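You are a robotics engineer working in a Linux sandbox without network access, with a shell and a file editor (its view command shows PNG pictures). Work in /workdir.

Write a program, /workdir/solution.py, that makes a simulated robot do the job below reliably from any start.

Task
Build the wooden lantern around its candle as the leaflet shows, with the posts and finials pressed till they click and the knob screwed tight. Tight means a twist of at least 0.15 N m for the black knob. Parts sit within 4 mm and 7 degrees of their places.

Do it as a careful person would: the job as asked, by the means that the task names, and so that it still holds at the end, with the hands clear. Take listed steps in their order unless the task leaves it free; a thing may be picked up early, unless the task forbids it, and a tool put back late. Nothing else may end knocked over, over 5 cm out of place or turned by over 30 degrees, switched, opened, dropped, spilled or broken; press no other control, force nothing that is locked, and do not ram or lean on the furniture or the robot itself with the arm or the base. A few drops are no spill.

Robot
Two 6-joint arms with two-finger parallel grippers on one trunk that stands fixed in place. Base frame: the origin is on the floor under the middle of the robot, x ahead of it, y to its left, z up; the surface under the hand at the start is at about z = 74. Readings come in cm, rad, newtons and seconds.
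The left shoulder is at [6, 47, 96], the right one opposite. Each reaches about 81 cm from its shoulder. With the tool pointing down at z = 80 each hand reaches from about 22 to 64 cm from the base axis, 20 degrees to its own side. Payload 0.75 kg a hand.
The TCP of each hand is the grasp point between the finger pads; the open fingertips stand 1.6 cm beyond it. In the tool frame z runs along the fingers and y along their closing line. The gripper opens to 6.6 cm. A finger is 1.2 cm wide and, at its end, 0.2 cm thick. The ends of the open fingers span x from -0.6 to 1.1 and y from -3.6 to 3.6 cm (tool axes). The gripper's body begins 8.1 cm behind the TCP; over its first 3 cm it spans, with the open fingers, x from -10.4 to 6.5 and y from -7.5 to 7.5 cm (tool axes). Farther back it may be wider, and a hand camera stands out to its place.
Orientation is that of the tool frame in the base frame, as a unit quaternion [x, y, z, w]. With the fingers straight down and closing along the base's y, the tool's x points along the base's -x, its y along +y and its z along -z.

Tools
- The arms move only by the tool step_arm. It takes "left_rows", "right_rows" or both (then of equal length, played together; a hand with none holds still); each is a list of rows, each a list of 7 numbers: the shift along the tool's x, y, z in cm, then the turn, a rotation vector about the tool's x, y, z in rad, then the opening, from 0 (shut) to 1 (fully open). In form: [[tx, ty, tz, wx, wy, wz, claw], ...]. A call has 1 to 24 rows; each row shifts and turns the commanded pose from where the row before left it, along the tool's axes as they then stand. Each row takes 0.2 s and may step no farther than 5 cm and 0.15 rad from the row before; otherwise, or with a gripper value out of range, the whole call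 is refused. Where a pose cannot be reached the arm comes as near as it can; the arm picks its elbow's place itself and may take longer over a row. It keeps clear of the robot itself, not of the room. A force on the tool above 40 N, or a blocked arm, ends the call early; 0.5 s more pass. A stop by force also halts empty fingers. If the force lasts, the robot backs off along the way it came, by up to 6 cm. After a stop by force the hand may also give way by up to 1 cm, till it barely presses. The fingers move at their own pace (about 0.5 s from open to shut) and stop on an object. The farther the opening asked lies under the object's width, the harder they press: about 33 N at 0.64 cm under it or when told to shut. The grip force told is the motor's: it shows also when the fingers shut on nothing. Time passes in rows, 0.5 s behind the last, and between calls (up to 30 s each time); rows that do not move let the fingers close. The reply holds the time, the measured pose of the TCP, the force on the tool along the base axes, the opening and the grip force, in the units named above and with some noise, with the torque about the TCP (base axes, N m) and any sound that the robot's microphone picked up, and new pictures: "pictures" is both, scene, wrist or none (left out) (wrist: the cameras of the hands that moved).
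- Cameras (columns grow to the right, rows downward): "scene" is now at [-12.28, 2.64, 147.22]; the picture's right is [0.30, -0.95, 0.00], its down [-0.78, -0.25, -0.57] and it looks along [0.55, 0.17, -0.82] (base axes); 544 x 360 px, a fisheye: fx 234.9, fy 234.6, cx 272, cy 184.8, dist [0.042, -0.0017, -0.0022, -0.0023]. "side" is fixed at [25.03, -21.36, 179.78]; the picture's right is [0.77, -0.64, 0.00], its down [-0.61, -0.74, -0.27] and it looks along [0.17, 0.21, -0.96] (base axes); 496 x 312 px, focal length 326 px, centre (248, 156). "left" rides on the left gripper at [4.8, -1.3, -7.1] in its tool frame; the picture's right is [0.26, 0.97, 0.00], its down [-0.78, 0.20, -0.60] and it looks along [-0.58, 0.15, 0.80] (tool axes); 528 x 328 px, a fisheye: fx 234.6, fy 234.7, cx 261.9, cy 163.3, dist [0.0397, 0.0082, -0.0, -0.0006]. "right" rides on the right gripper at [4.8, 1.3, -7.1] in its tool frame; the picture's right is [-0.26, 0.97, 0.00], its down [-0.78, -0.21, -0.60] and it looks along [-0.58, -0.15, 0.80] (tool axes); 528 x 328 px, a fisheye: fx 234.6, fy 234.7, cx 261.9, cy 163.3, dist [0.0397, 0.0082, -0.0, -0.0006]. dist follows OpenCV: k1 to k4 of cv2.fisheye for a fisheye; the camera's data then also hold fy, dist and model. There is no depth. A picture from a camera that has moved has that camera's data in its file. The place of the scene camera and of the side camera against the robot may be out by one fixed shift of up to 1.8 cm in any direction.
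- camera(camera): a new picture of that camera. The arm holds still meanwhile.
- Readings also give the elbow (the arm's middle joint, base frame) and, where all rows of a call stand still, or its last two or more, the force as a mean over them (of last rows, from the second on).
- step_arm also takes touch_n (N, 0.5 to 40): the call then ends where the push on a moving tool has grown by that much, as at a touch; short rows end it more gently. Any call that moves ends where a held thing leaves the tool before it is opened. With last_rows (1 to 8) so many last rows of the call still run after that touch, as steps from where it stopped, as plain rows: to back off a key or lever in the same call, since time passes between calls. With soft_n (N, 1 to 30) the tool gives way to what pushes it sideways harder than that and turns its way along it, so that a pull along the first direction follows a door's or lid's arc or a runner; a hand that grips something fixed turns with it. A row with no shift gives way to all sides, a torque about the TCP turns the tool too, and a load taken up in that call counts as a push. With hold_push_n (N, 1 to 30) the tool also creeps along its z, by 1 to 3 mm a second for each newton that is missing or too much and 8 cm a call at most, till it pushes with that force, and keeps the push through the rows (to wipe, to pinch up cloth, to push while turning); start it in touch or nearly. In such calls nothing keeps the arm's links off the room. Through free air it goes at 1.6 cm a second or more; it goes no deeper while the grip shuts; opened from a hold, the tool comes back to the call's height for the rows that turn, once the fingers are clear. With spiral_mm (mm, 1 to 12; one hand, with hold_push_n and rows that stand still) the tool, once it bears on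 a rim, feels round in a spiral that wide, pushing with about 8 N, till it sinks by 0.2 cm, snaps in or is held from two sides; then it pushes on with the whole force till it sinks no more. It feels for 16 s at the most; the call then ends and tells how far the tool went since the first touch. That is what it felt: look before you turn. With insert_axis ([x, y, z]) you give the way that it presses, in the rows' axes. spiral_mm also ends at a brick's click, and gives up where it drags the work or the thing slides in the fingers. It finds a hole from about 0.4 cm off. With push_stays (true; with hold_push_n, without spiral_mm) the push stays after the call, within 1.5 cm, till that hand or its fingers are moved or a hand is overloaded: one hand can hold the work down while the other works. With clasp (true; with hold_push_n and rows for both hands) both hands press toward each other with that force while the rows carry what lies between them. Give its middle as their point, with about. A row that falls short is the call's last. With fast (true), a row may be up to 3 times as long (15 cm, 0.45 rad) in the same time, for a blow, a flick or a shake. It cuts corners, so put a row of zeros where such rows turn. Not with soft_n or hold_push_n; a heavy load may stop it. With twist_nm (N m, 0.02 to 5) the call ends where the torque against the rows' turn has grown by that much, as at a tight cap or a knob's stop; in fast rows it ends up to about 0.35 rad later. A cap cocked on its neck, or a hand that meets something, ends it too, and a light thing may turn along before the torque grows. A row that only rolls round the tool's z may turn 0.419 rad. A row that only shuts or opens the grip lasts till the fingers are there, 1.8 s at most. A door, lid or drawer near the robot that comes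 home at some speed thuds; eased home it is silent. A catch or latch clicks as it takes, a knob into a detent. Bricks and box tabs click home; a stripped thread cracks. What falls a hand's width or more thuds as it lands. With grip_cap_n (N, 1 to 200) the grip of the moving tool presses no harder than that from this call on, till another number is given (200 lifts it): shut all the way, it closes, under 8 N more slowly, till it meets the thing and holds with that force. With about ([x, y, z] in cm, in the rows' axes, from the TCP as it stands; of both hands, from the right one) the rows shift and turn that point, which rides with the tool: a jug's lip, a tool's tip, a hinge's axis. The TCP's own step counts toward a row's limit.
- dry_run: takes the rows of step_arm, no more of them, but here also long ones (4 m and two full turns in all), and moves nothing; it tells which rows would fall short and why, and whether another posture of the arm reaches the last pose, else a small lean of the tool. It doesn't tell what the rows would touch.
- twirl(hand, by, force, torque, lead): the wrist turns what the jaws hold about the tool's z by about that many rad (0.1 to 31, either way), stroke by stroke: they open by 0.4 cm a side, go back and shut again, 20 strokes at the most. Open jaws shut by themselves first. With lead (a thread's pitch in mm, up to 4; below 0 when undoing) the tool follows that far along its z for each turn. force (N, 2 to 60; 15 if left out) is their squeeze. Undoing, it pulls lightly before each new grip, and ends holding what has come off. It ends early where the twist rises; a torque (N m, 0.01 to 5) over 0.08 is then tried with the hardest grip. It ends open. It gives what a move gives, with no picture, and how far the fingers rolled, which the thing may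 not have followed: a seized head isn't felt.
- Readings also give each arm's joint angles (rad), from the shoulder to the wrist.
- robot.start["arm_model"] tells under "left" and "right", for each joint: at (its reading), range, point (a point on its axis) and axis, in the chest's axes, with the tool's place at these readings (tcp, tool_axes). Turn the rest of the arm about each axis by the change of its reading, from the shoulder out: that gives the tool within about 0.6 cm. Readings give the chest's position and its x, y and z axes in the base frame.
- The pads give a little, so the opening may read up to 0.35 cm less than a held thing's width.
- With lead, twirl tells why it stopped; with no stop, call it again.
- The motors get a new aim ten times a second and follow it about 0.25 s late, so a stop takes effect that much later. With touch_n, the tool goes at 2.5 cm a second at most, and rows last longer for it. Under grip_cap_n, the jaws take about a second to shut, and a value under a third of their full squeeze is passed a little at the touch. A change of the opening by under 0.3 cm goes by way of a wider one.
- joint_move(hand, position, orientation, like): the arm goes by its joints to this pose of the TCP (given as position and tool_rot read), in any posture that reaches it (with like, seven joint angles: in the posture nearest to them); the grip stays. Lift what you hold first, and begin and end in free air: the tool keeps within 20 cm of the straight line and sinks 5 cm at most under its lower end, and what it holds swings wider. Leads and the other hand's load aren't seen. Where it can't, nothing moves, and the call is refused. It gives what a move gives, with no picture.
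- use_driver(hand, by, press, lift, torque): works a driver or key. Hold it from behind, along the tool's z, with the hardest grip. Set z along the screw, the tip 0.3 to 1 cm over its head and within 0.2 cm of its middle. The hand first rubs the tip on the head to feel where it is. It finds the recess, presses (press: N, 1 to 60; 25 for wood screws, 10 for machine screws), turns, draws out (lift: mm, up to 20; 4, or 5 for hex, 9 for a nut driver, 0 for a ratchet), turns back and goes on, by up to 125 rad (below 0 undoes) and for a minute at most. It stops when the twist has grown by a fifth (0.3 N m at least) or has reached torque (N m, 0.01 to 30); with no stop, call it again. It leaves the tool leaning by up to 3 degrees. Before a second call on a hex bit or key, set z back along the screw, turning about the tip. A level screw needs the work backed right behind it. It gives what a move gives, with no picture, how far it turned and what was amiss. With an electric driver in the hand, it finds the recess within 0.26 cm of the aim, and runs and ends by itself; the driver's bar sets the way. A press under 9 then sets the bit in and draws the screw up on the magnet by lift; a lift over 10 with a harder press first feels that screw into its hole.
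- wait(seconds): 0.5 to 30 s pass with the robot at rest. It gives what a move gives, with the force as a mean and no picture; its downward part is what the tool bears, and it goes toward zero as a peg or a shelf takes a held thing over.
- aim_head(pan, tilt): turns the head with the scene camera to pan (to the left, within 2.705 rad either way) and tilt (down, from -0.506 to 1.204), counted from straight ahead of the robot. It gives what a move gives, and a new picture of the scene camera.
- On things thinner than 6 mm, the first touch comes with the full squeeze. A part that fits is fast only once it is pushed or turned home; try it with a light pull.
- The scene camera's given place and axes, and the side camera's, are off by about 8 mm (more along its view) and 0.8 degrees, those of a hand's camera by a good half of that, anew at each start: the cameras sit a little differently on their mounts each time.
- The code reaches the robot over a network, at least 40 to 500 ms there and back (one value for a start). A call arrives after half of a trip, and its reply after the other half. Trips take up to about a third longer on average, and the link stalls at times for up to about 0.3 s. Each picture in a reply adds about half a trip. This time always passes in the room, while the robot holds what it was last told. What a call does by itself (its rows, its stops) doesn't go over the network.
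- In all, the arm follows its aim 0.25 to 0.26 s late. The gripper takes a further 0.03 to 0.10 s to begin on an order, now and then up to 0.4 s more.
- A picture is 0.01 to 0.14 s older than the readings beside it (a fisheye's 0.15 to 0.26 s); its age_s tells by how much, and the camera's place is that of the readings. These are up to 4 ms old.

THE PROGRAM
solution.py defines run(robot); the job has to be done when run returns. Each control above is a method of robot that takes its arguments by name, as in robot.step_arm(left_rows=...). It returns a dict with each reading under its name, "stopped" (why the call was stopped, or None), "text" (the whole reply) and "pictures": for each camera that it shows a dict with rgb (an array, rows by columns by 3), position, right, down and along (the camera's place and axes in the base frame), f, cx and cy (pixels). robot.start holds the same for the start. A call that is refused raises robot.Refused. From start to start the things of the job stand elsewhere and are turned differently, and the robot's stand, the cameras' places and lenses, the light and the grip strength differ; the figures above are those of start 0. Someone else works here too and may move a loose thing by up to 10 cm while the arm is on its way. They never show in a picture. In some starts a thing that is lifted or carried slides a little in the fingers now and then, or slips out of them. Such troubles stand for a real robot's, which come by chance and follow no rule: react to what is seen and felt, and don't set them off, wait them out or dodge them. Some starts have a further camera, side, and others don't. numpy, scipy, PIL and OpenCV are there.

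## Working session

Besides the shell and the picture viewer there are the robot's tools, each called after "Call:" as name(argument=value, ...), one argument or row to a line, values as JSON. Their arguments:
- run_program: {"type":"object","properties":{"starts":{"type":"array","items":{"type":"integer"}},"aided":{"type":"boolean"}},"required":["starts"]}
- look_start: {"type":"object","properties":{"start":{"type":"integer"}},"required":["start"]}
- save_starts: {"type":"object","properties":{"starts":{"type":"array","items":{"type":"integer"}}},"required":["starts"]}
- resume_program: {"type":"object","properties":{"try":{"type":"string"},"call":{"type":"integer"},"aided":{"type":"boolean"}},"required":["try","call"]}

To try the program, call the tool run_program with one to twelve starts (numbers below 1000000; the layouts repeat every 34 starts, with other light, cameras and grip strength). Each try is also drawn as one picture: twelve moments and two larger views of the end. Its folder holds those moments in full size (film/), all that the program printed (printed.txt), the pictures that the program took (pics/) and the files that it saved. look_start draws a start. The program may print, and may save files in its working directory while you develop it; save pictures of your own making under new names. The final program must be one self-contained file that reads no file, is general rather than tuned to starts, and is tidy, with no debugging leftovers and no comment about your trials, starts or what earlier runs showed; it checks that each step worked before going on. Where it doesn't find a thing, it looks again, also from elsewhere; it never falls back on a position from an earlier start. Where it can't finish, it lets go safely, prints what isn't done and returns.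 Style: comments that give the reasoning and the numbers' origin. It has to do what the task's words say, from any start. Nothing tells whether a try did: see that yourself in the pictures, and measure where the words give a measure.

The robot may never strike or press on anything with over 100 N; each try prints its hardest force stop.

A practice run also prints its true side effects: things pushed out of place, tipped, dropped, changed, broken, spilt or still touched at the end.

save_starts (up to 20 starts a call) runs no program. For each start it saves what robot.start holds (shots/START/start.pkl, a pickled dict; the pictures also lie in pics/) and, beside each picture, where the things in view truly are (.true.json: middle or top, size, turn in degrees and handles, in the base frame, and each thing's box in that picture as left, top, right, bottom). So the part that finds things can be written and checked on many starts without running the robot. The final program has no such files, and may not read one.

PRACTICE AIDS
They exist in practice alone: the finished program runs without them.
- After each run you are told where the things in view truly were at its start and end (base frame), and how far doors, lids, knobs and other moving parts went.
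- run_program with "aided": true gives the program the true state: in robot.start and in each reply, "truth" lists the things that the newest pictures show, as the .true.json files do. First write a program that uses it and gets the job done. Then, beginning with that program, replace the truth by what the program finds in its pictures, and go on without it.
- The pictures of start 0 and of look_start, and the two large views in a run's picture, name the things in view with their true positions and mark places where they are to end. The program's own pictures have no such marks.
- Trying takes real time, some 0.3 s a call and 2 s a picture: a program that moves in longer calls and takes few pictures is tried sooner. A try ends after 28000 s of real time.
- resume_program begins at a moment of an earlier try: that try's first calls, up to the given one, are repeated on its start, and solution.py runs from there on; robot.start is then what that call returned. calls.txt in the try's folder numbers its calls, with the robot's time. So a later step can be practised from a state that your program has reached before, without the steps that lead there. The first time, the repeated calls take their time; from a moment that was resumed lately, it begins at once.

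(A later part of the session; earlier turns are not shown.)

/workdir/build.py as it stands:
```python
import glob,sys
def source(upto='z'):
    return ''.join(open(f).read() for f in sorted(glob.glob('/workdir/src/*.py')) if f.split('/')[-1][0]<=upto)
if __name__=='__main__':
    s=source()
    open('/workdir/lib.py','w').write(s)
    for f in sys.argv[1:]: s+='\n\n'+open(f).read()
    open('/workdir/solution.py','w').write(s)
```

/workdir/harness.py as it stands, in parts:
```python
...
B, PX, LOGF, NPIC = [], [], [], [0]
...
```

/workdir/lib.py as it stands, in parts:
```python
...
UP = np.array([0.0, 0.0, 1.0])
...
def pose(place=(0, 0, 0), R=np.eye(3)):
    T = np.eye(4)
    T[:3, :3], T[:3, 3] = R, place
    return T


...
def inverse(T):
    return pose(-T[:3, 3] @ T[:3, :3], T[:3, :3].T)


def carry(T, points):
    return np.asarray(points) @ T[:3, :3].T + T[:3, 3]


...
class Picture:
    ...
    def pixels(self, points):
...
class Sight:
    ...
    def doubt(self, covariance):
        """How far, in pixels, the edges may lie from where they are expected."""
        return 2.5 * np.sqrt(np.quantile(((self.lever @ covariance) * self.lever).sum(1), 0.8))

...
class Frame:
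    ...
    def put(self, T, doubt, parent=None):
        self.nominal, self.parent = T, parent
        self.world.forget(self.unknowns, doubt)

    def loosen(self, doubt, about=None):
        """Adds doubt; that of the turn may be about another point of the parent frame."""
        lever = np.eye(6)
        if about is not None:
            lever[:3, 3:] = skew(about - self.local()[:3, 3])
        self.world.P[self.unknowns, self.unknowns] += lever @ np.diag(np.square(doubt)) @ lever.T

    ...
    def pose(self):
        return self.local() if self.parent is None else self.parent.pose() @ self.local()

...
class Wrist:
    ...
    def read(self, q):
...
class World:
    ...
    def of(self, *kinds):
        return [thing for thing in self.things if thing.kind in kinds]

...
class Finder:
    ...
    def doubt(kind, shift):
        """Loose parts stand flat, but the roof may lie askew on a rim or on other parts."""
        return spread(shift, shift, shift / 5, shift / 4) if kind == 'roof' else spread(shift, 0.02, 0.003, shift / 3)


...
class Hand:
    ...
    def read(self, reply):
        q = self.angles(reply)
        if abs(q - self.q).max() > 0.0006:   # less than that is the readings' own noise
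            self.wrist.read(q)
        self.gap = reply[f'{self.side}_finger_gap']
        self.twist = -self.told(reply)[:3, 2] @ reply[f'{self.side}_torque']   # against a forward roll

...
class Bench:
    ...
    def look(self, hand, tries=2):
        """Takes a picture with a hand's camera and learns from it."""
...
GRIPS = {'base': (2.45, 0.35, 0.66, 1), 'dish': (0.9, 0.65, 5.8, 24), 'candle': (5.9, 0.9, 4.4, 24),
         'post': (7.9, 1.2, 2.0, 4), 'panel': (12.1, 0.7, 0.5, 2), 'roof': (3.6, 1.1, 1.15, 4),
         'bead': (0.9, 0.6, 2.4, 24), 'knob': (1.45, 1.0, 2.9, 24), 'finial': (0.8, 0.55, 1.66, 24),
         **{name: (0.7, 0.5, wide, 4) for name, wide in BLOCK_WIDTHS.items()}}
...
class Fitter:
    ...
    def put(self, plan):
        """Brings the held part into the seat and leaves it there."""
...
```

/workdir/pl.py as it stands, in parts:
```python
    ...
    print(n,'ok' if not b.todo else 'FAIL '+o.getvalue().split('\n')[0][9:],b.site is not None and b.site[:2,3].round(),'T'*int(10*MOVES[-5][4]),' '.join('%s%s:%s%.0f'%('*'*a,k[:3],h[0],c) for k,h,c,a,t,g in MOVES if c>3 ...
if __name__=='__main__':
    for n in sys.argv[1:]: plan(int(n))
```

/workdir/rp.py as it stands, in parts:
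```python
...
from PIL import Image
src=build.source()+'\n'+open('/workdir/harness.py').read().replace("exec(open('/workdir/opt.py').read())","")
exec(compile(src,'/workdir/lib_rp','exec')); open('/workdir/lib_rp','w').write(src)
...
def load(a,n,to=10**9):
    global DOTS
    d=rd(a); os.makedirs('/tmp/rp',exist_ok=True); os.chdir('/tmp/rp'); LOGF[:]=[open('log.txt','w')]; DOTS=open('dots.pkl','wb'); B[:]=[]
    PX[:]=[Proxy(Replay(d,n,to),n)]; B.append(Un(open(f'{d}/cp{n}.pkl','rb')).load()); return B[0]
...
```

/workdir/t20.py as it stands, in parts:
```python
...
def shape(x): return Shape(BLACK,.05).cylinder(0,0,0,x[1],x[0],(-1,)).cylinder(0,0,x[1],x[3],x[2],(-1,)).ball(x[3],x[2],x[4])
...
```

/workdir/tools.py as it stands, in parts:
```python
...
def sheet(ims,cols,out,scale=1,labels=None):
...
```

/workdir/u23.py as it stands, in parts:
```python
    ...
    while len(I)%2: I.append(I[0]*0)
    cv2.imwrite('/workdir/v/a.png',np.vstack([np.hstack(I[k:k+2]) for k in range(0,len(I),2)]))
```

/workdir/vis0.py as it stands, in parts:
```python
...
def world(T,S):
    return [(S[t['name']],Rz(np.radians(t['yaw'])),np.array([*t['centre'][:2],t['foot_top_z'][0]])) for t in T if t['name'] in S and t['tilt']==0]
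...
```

```bash
cd /workdir; export OMP_NUM_THREADS=1 OPENBLAS_NUM_THREADS=1; cat > lr.py <<'E'
# loose replay: feeds recorded readings and pictures to the present vision code
from rp import *
from tools import sheet
def loose(s,cp,to,kind,side,each=None):
    b=load(s,cp); R=PX[0].r; out={}
    for h in b.bench.hands.values(): h.squeeze=200
    hand=b.bench.hands[side]; part=b.world.of(kind)[0]; part.loosen(b.bench.finder.doubt(kind,.3))
    for n in range(cp+1,to+1):
        name,k,r,_=R.L[n-R.n0]; R.n=n-1; PX[0].n=n-1
        if name=='camera':
            p=b.bench.look(b.bench.hands[k['camera']]); out[n]=p; S=p.sights[part]
            print(n,k['camera'][0],'%.2f/%d'%(S.share,S.worth.sum()),(inverse(hand.pose())@part.pose())[:3,3] if hand.held else part.pose()[:3,3])
        else:
            for h in b.bench.hands.values(): h.read(r)
            if not hand.held and hand.gap<GRIPS[kind][2]+.1:
                T=inverse(hand.pose())@part.pose(); g=carry(T,GRIPS[kind][0]*UP); part.put(pose(g*[0,-1,0])@T,np.zeros(6),hand.fingers); part.loosen([0.06,0.03,0.06,0.006,0.015,0.01],about=g); hand.held=part
    os.chdir('/workdir'); return b,out,part
def overlay(p,things=None,sc=4,half=60,at=None):
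    im=cv2.resize(p.rgb,None,fx=sc,fy=sc,interpolation=cv2.INTER_CUBIC)
    for t,s in p.sights.items():
        if s.count and hasattr(s,'found') and len(s.found)==len(s.spots):
            g=s.hit&(abs(((s.found-s.spots)*s.across).sum(1))<1.1)
            for (u,v),k in zip(s.spots,g): cv2.circle(im,(int(((u+.5)*sc-.5)*16),int(((v+.5)*sc-.5)*16)),20,(0,255,255) if k else (255,0,0),-1,cv2.LINE_AA,4)
    if at is not None:
        u,v=np.clip(p.pixels(carry(p.poses[at],at.shape.middle)),half,[528-half,328-half]).astype(int); im=im[(v-half)*sc:(v+half)*sc,(u-half)*sc:(u+half)*sc]
    return im
if __name__=='__main__':
    ims=[];lab=[]
    for a in (('52',283,322,'bead','left'),('67',221,236,'bead','left')):
        b,P,part=loose(*a)
        for n in P:
            if n in (289,301,304,312,321,226,232,235): ims.append(overlay(P[n],at=part)); lab.append(n)
    sheet(ims,4,'/workdir/v/a.png',1,lab)
E
python lr.py
```

```text
286 l 0.79/36 [34.64 21.68 74.48]
289 l 0.48/49 [34.62 21.64 74.5 ]
294 l 0.89/34 [34.64 21.65 74.49]
296 l 0.70/38 [34.65 21.66 74.5 ]
299 l 0.58/50 [34.64 21.65 74.5 ]
301 l 0.80/50 [34.65 21.64 74.5 ]
304 l 0.66/46 [ 1.11 -0.01  1.27]
308 l 0.77/46 [ 1.1  -0.01  1.28]
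309 r 0.00/0 [ 1.1  -0.01  1.28]
312 l 0.79/46 [ 1.1  -0.02  1.28]
313 r 0.00/0 [ 1.1  -0.02  1.28]
315 l 0.73/46 [ 1.11 -0.02  1.28]
316 r 0.00/0 [ 1.11 -0.02  1.28]
318 l 0.75/47 [ 1.11 -0.03  1.28]
319 r 0.00/0 [ 1.11 -0.03  1.28]
321 l 0.80/47 [ 1.11 -0.03  1.28]
322 r 0.00/0 [ 1.11 -0.03  1.28]
223 l 0.88/48 [41.65 18.03 74.51]
226 l 0.79/70 [41.65 18.03 74.54]
228 l 0.76/70 [41.65 18.04 74.56]
230 l 0.79/70 [41.65 18.04 74.58]
232 l 0.80/70 [41.65 18.04 74.59]
235 l 0.91/55 [-0.13 -0.02  1.83]
```

View /workdir/v/a.png

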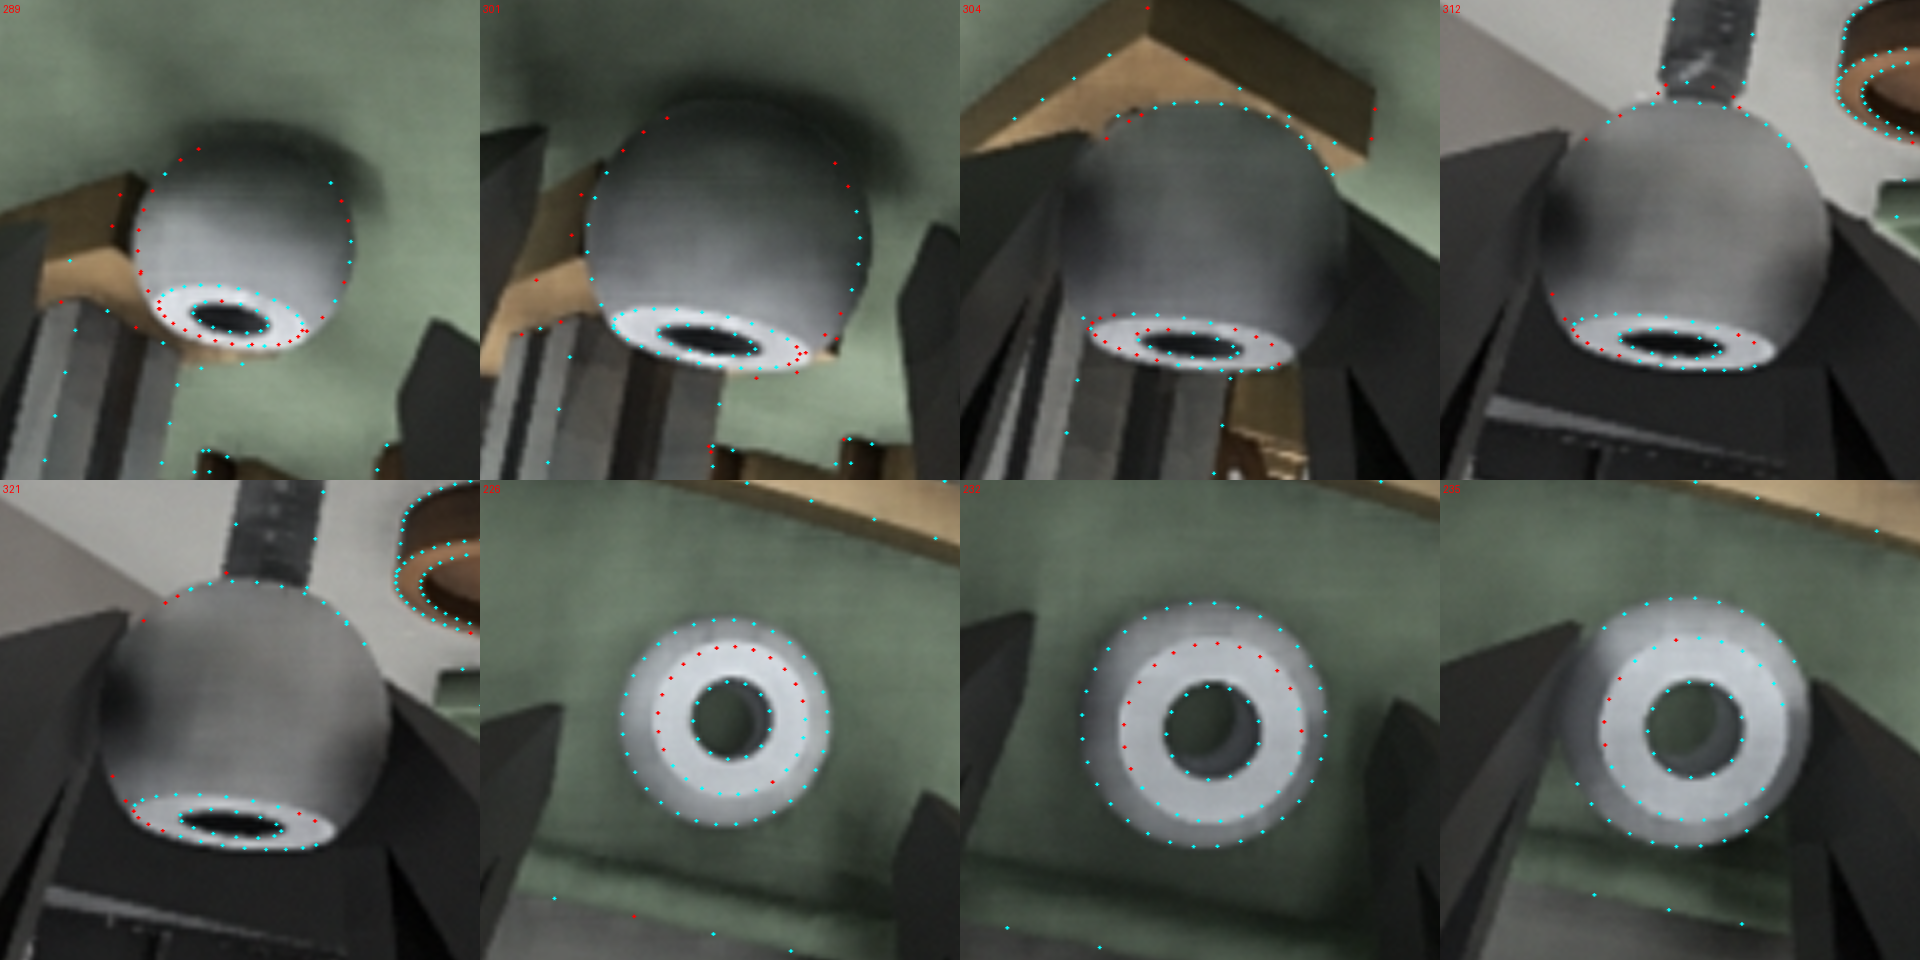

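```bash
cd /workdir; ls; wc -l src/*.py; cat opt.py; ls runs | tail -20
```

```text
build.py
bundle.pkl
cal21.pkl
cal32.pkl
crop.py
dev.py
dims.py
exl.py
exp
fake.py
harness.py
kin.py
lag.py
layouts
lg.py
lib.py
lib_fake
lib_pl
lib_rp
lr.py
mp.py
opt.py
pall.sh
pics
pl.py
rp.py
runs
see.py
shots
solution.py
src
start0
sub.py
sv.py
t1.py
t2.py
t20.py
t21.py
t22.py
t3.py
t4.py
t5.py
t6.py
t7.py
t8.py
tools.py
u1.py
u10.py
u11.py
u12.py
u13.py
u14.py
u15.py
u16.py
u17.py
u18.py
u19.py
u2.py
u20.py
u21.py
u22.py
u23.py
u24.py
u25.py
u26.py
u27.py
u3.py
u30.py
u31.py
u32.py
u33.py
u4.py
u5.py
u6.py
u7.py
u8.py
u9.py
v
vis0.py
x.sh
   193 src/a_geometry.py
   233 src/b_shapes.py
   428 src/c_vision.py
   168 src/d_finding.py
   124 src/e_room.py
   239 src/f_hand.py
   229 src/g_bench.py
   307 src/h_plan.py
   441 src/i_job.py
  2362 total

020_start60
020_start61
020_start62
020_start63
020_start64
020_start65
020_start66
020_start67
021_start38
021_start40
021_start43
021_start51
021_start52
021_start55
021_start60
021_start63
021_start64
021_start65
021_start66
021_start67
```

```bash
cd /workdir; cat src/i_job.py
```

```text
# ---------------------------------------------------------------- building

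class Fitter:
    """Takes single parts and puts them in their seats."""
    TWIST = 0.22   # N m: the task's 0.15, with room for the error of the motors' torque
    PITCH = 0.15   # of the screw

    def __init__(self, bench):
        self.bench, self.world = bench, bench.world
        self.errand = None   # the plan at work, and where its part was taken

    def watch(self, plan):
        """Brings the other hand to where it sees the seat and is out of the way."""
        hand, bench, shape, seat = plan.hand, self.bench, plan.part.shape, plan.seat
        watcher, put, top = bench.other(hand), plan.goal @ plan.hold, seat.gates[0]
        poses = [shifted(put, height * UP) for height in (0, top + 1, top + 5)]
        poses += [T @ pose(-back * UP) for T in (put, plan.grasp()) for back in (0, 9)]
        poses += [put @ spin for spin in turns(8) if seat.screwed]
        solids = [hand.solids(hand.posture(T)) for T in poses]
        keep_off = sum(solids, hand.solids() + [(shape, shifted(plan.goal, height * UP)) for height in (0, top + 3)])
        if seat.owner is not None:
            # The part's lower end and all round it, seen across the view of the hand's own camera.
            points = carry(plan.goal, [*box_corners((top + 0.7) * UP, np.array([*shape.half[:2] - 0.2, 0.6])),
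                                       *box_corners(top * UP, np.array([*shape.half[:2] + 0.7, 2.5]))])
            screens = solids[1][::2] + [(finger_bodies(GRIPS[seat.kind][2]), shifted(put, top * UP))]
            screens += [(part.shape, part.pose()) for part in self.world.things if part.under(bench.base)]
            with contextlib.suppress(Trouble):   # the hand's own camera can do without it
                return bench.travel(watcher, bench.viewpoint(watcher, points, 0.55, keep_off, screens, along=put[:3, 1]))
        if Router(watcher, Room(keep_off), watcher.balls()).gap(watcher.q) < 4:
            bench.park(watcher)

    def sees(self, hand, part):
        sight = self.bench.look(hand).sights[part]
        return sight.share > 0.4 or sight.worth.sum() < 8

    def approach(self, plan):
        """Brings the open fingers round the part, looking on the way: someone may have moved it."""
        hand, part, bench, away = plan.hand, plan.part, self.bench, back_off(plan.part.kind)
        hand.open(hand.OPEN)
        backs = [back for back in (11, 9, 7, 5.5) if np.isfinite(strain(hand.posture(plan.grasp() @ pose(-back * UP))))]
        bench.travel(hand, hand.joints(plan.grasp() @ pose(-max(backs + [away]) * UP)))
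        part.loosen(bench.finder.doubt(part.kind, 0.1 if part.parent else 0.2))
        if not self.sees(hand, part):
            raise Missing(part)
        if not plan.lean[1, 2]:
            hand.open(plan.openings[0])
        hand.move(plan.grasp() @ pose(-(away - 1) * UP), step=1.6, tries=1)
        if not self.sees(hand, part):
            raise Missing(part)
        self.close_in(plan)

    def close_in(self, plan):
        for _ in range(3):
            plan.hand.move(plan.grasp(), step=0.8, tries=1)
            self.bench.look(plan.hand)
            if (abs(step_to(inverse(plan.grasp()) @ plan.hand.pose(), pose())[:3]) < [0.15, 0.15, 0.12]).all():
                return

    def take(self, plan):
        hand, part = plan.hand, plan.part
        self.approach(plan)
        before = inverse(hand.pose()) @ part.pose() @ plan.lean
        hand.open(0)
        if not hand.grips(part):
            raise Trouble(f'the fingers closed to {hand.gap} cm on the {part.kind}')
        # The pads centre the part between them and turn it flat against them.
        grip = carry(before, GRIPS[part.kind][0] * UP)
        square = turn(cross(before[:3, :3] @ plan.hold[:3, 1], np.array([0.0, 1, 0])))
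        part.put(pose(grip * [1, 0, 1], square) @ pose(-grip) @ before, np.zeros(6), hand.fingers)
        part.loosen([0.06, 0.03, 0.06, 0.006, 0.015, 0.01], about=grip)
        hand.held = part

    def lift(self, hand, seat):
        """Raises the held part straight up, till it is clear of the seat if it is in that."""
        inside = seat.owner is not None and seat.aside(hand.held) < 2
        height = max(seat.gates[0] - seat.height(hand.held), 0) if inside else 0
        hand.follow(hand.line(shifted(hand.pose(), max(height + 1.4, 2.5) * UP), 0.5), free=False)
        self.bench.look(hand)

    def check(self, hand, seat, touched=False):
        """Looks at the part and its seat from both hands. A touch may have moved either."""
        bench = self.bench
        if touched:
            hand.held.loosen([0.04, 0.02, 0.06, 0.008, 0.02, 0.008], about=TIP / 2)
            bench.base.loosen(spread(0.15, 0.002, 0.0002, 0.015))
        shares, worths = np.transpose([bench.look(either).shows(bench.base) for either in (hand, bench.other(hand))])
        if seat.owner.kind != 'rack' and worths.max() > 30 and shares[worths > 30].max() < 0.3:
            raise Missing(bench.base)

    def enter(self, hand, seat, gate):
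        """Brings the part's lower end through the gate, the height at which it can catch.

        The fits leave about as much room as the arm's scatter, and a part that is dragged over a
        rim only swings in the fingers. So it is aimed in free air and tried with a light touch,
        till it goes in. Where it lands on the rim tells how to aim the next time.
        """
        part, touched, aim, chance = hand.held, False, np.zeros(6), np.random.default_rng(0)
        for tries in range(30):
            hand.hover(nudged(seat.over(part, gate + (0.2 if tries else 0.3)), aim) @ inverse(part.local()), tries)
            if seat.aside(part, aim) > 0.15 and tries % 3 < 2 and not touched:
                continue
            self.check(hand, seat, touched)
            touched = seat.aside(part, aim) < min(0.08 + 0.01 * tries, 0.2)
            if touched:
                depth = min(0.35, gate)
                held_up = hand.sink(seat.height(part) - gate + depth - (hand.pose() - hand.pose(hand.meant))[2, 3], 0.15)
                if held_up > 0.3 * depth:
                    self.check(hand, seat, touched)
                if seat.height(part) < gate - 0.5 * depth or seat.screwed and seat.aside(part) < 0.12:
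                    return
                # A part that catches though it looks right is seen wrongly by a little; the aim then roams.
                roam = chance.normal(0, min(0.008 * tries, 0.07), 6) * [1, 1, 0, 0, 0, 0.1]
                aim = np.clip(0.85 * aim - 0.5 * seat.miss(part) + roam, -0.15, 0.15)
        raise Trouble(f'the {part.kind} does not go in')

    def lower(self, hand, seat, height):
        """Goes down to this height over the seat in short steps; tells whether nothing held the part up.

        A sound between two calls is lost, so the arm comes fully to rest where a click is due.
        """
        for step in itertools.chain((0.7, 1.0), itertools.repeat(1.5)):
            left = seat.height(hand.held) - height - (hand.pose() - hand.pose(hand.meant))[2, 3]
            if hand.sink(np.clip(left, 0.01, step), 0.3, 5 if seat.clicks else 1) > 0.65:
                return False
            if left < step:
                return True

    def insert(self, hand, seat, short):
        """Brings the held part down into the seat, all but the last short bit."""
        part = hand.held
        gates = [gate for gate in seat.gates if gate < seat.height(part) + 0.2]
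        for _ in range(6):
            if gates:
                self.enter(hand, seat, gates.pop(0))
            clear = self.lower(hand, seat, gates[0] + 0.3 if gates else -0.45 if seat.clicks else short - 0.2)
            if seat.clicks and seat.height(part) < 0.4 and self.click(hand):
                return
            self.check(hand, seat, touched=True)
            if not gates and seat.height(part) < short + (0.5 if seat.clicks or short else 0.2):
                return
            if not clear or not gates:
                gates.insert(0, seat.height(part))
        raise Trouble(f'the {part.kind} sticks')

    def click(self, hand):
        """Presses ever harder till the click is heard. The fingers slide along a part from about 24 N."""
        for force in (4, 9, 15):
            if not self.bench.clicked():
                hand.press(force)
        return self.bench.clicked()

    def screw(self, plan):
        """Turns the knob, which rests on the screw's end, down its thread and tight.

        A stroke moves the last joint alone, and the grip is light: so the lantern is not dragged
        about, and the fingers slip once the knob is down. A tilted tool takes short strokes.
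        """
        hand, knob, seat = plan.hand, plan.part, plan.seat
        first, last = hand.q[5] + np.array([-0.9, 0.9]) if plan.grip.tilt else (-2.6, 2.6)
        axes = hand.pose(np.append(hand.joints(plan.goal @ plan.hold, hand.q)[:5], first))[:3, :3]
        hold = pose(GRIPS['knob'][0] * UP - axes @ ((TIP[2] - GRIPS['knob'][1]) * UP), axes)
        for stroke in range(int(80 / (last - first))):
            feed = self.PITCH * (last - hand.q[5]) / (2 * np.pi)
            hand.open(0, squeeze=12)
            if not hand.grips(knob):
                raise Trouble('the knob is not between the fingers')
            hand.sink(feed + 0.15, 0.3)
            hand.roll(last, free=False)
            self.release(plan, max(seat.height(knob) - feed / 2, 0))
            hand.roll(first)
            self.centre(plan, hold, stroke)
            if seat.height(knob) < 0.12:
                if self.tighten(plan):
                    return
                hand.roll(first)
                self.centre(plan, hold, stroke + 1)
        raise Trouble('the knob does not get tight')

    def centre(self, plan, hold, stroke):
        """Brings the open fingers round the knob on its screw, to well within a millimetre."""
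        hand, knob, seat = plan.hand, plan.part, plan.seat
        for tries in range(4):
            hand.hover(shifted(hold, seat.over(knob, seat.height(knob))[:3, 3]), stroke + tries)
            self.check(hand, seat)
            if norm((shifted(hold, knob.pose()[:3, 3]) - hand.pose())[:3, 3] * [1, 1, 0.4]) < 0.08:
                return

    def tighten(self, plan):
        """Turns the knob on in small steps with the full grip; tells whether the twist is reached.

        The twist is counted from what the joint's own friction reads. A push keeps the lantern from turning along.
        """
        hand, twists = plan.hand, []
        for _ in range(4):
            hand.roll(hand.meant[5] + 0.03)
            twists.append(hand.twist)
        friction = np.mean(twists)
        hand.open(0)
        hand.sink(0.6, 0.3)
        for step in range(16):
            hand.roll(hand.meant[5] + 0.06, free=False)
            twists.append(hand.twist - friction)
            if min(twists[-2:]) > self.TWIST:
                break
            if step % 4 == 3:
                self.bench.base.loosen(spread(0.15, 0.002, 0.0002, 0.08))
                self.bench.look(self.bench.other(hand))
        self.release(plan, 0)
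        return min(twists[-2:]) > self.TWIST

    def release(self, plan, height):
        """Opens the fingers; from now on the part belongs to the seat's owner or to the table."""
        hand, part, seat, bench = plan.hand, plan.part, plan.seat, self.bench
        hand.open(plan.openings[1])
        hand.held = None
        if seat.owner is None:
            T = part.pose()
            part.put(upright([*T[:2, 3], seat.pose()[2, 3]], yaw_of(T)), bench.finder.doubt(part.kind, 0.2))
        else:
            part.put(inverse(seat.owner.pose()) @ seat.over(part, height), spread(0.04, 0.1, 0.006, 0.02), seat.owner)
            bench.base.loosen(spread(0.15, 0.002, 0.0002, 0.05 if seat.screwed else 0.015))

    def withdraw(self, plan):
        plan.hand.move(plan.hand.pose() @ pose(-back_off(plan.part.kind) * UP), step=1.0, tries=1)
        plan.hand.open(Hand.OPEN)

    def let_go(self, plan, height=0.0):
        self.release(plan, height)
        self.withdraw(plan)

    def confirm(self, hand, part):
        """Makes sure that a part is where it was left."""
        hands = [hand, self.bench.other(hand)] if part.parent else [hand]
        for _ in range(2):
            sights = [self.bench.look(either).sights[part] for either in hands]
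            if max(sight.share for sight in sights) > 0.45 or sum(sight.worth.sum() for sight in sights) < 8:
                return
            part.loosen(spread(0.3, 0.4 if part.parent else 0, 0.03, 0.1))
        raise Missing(part)

    def put(self, plan):
        """Brings the held part into the seat and leaves it there."""
        hand, part, seat, bench = plan.hand, plan.part, plan.seat, self.bench
        if not seat.has(part):
            bench.travel(hand, hand.joints(shifted(plan.goal, (seat.gates[0] + 1.2) * UP) @ inverse(part.local())))
            part.loosen([0.1, 0.02, 0.1, 0.004, 0.03, 0.006], about=TIP / 2)
        if seat.owner is None:
            bench.look(hand)
            hand.move(seat.over(part, 0.6) @ inverse(part.local()), step=0.6)
            self.lower(hand, seat, -0.2)
        elif seat.screwed:
            self.check(hand, seat)
            if not seat.has(part):
                self.enter(hand, seat, seat.gates[0])
            self.screw(plan)
        else:
            self.check(hand, seat)
            self.insert(hand, seat, plan.grip.short)
        self.let_go(plan)
        self.confirm(hand, part)

    def begin(self, plan):
        part = plan.part
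        self.watch(plan)
        racked = part.parent is not None and part.parent.kind == 'rack'
        origin = Seat(part.kind, part.parent, part.local(), [TENON]) if racked else Seat(part.kind, None, part.pose())
        self.errand = plan, plan.seat if plan.seat.has(part) else origin
        self.take(plan)

    def transfer(self, plan):
        self.begin(plan)
        if not plan.seat.has(plan.part):
            self.lift(plan.hand, plan.seat)
        self.put(plan)
        self.errand = None

    def slide(self, plan, poses):
        """Slides the base along the poses. Its peg is too short to carry it safely, so it is only just lifted."""
        hand = plan.hand
        self.begin(plan)
        path = [hand.q]
        for T in poses:
            path += hand.line(shifted(T, 0.3 * UP) @ inverse(plan.part.local()), 1.0, path[-1], slow=False)
        hand.follow(path[1:], free=False)
        self.lower(hand, plan.seat, -0.1)
        self.let_go(plan)
        self.confirm(hand, plan.part)
        self.errand = None

    def recover(self):
        """After a trouble, leaves the hand open and in free air. What it still holds goes back to where it was."""
        plan, origin = self.errand
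        hand, part, seat = plan.hand, plan.part, plan.seat
        slipped = hand.held and not hand.grips(part)
        if hand.held and not slipped:
            if part.kind == 'base' or seat.screwed and seat.has(part):
                self.let_go(plan, max(seat.height(part), 0))
            else:
                self.lift(hand, seat)
                hand.reckon()
                plan.seat, plan.goal = origin, origin.over(part, 0) if origin is seat else origin.pose()
                plan.openings = plan.openings[:1] * 2
                self.put(plan)
        else:
            if slipped:
                part.put(part.pose(), np.zeros(6))
            hand.held = None
            hand.open(max(plan.openings[0], hand.gap))
            back = hand.pose() @ pose(-back_off(part.kind) * UP)
            if norm(hand.pose()[:3, 3] - part.middle()) < part.shape.radius + 4 and np.isfinite(strain(hand.posture(back))):
                hand.move(back, tries=1)
            hand.open(hand.OPEN)
        hand.reckon()
        self.errand = None
        if slipped:
            raise Missing(part)


class Builder:
    """Does the leaflet's steps in their order."""
    TRIES = 4

    def __init__(self, robot):
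        self.bench = Bench(robot)
        self.world, self.planner, self.fitter = self.bench.world, Planner(self.bench), Fitter(self.bench)
        self.todo = ['survey', 'base'] + ORDER
        self.fitted, self.site = [], None
        self.lost = {}   # for each kind, where one was last seen that is no longer there

    def loose(self, kind):
        return [thing for thing in self.world.of(kind) if thing not in self.fitted]

    def seek(self, kind):
        """Makes sure that the parts of a kind that are still needed are known; at least one must be."""
        missing = self.todo.count(kind) - len(self.loose(kind))
        self.bench.search([kind] * missing, self.lost.pop(kind, None), [], 6 if self.loose(kind) else 14)
        if not self.loose(kind):
            raise Trouble(f'the {kind} is not to be found')

    def pairs(self, kind, base, roof=None):
        """The loose parts of a kind, each with a free seat.

        Racks are emptied from the front and seats are filled from the back: nothing then blocks reach or view.
        """
        side = SHOULDER['right' if kind == 'finial' else 'left']
        seats = [seat for seat in seats_for(kind, base, roof) if not any(seat.has(part) for part in self.fitted if part.kind == kind)]
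        begun = [(part, seat) for part in self.loose(kind) for seat in seats if seat.has(part)]
        return begun or list(zip(sorted(self.loose(kind), key=lambda part: norm(part.pose()[:3, 3] - SHOULDER['left'])),
                                 sorted(seats, key=lambda seat: -norm(seat.pose()[:3, 3] - side))))

    def make_room(self, part, seat, taken):
        """Sets a part aside if it lies on ground that is taken, or will be hard to bring to its seat when its turn comes."""
        before, base = set(ORDER[:ORDER.index(part.kind)]), Seat('base', None, self.site)
        lantern = [(SHAPES[kind], seat.pose()) for kind in sorted(before) for seat in seats_for(kind, base)] + [(SHAPES['base'], self.site)]
        for _ in range(3):
            plan = self.planner.plan(part, seat, self.bench.placed([part, *self.world.of('base', *before)]) + lantern, taken)
            if plan is None:
                return
            self.fitter.transfer(plan)

    def move_base(self):
        base = self.bench.base
        self.site = self.planner.site(base)
        site, way = Seat('base', None, self.site), self.planner.slide(base.pose(), self.site)
        taken = Room([(base.shape, T) for T in way])
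        # Tall things go first, and what lies in the way before what only has to change hands.
        pairs = [pair for kind in dict.fromkeys(LOOSE) for pair in self.pairs(kind, site)]
        for part, seat in sorted(pairs, key=lambda pair: (self.planner.clear_of(pair[0].kind, pair[0].pose(), taken), -pair[0].shape.height)):
            self.make_room(part, seat, taken)
        for _ in range(3):
            if apart(base.pose(), self.site) < 2:
                return
            way = self.planner.slide(base.pose(), self.site)
            plan = self.planner.plan(base, site, via=[(0, T) for T in way[2:-2]])
            self.fitter.slide(plan, way[:1 + np.argmin([apart(T, plan.goal) for T in way])])
        raise Trouble('the base does not come along')

    def add(self, kind):
        self.seek(kind)
        part, seat = self.pairs(kind, self.bench.base, next((part for part in self.fitted if part.kind == 'roof'), None))[0]
        again, sounds = seat.has(part), len(self.bench.heard)
        for _ in range(4):
            plan = self.planner.plan(part, seat)
            self.fitter.transfer(plan)
            if plan.seat is seat:
                break
        if seat.height(part) > 0.25 or seat.aside(part) > 0.35:
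            raise Trouble(f'the {kind} is not quite in its place')
        # A part that is down and stays silent when it is pressed a second time has clicked unheard.
        if seat.clicks and not self.bench.clicked() and not (again and sounds == len(self.bench.heard)):
            raise Trouble(f'the {kind} has not clicked')
        self.fitted.append(part)

    def step(self, name):
        if name == 'survey':
            self.bench.survey()
        elif name == 'look for the base':
            self.bench.find_lantern()
            if not self.fitted and self.todo[1] != 'base':
                self.todo.insert(1, 'base')
        elif name == 'base':
            self.move_base()
        else:
            self.add(name)

    def attempt(self, action, *arguments):
        """Tells whether the action went through; if not, prints why."""
        try:
            action(*arguments)
            return True
        except Trouble as trouble:
            print(f'Trouble: {trouble}')
            if isinstance(trouble, Missing) and trouble.thing.kind == 'base':
                self.todo[:0] = ['look for the base'] * (self.todo[0] != 'look for the base')
            elif isinstance(trouble, Missing) and trouble.thing in self.world.things:
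                self.lost[trouble.thing.kind] = np.array([*trouble.thing.middle()[:2], TABLE + 1])
                self.world.things.remove(trouble.thing)
            return False

    def build(self):
        failures = collections.Counter()   # by the number of steps left
        while self.todo and failures[len(self.todo)] < self.TRIES:
            name, left = self.todo[0], len(self.todo)
            if self.attempt(self.step, name):
                self.todo.pop(0)
                if name in ORDER:
                    self.bench.heard.clear()
            else:
                failures[left] += 1
            for _ in range(3):
                if self.fitter.errand:
                    self.attempt(self.fitter.recover)
        for hand in self.bench.hands.values():
            self.attempt(self.bench.park, hand)
        print('Not done: ' + ', '.join(self.todo) if self.todo else 'The lantern is built.')


def run(robot):
    Builder(robot).build()
```

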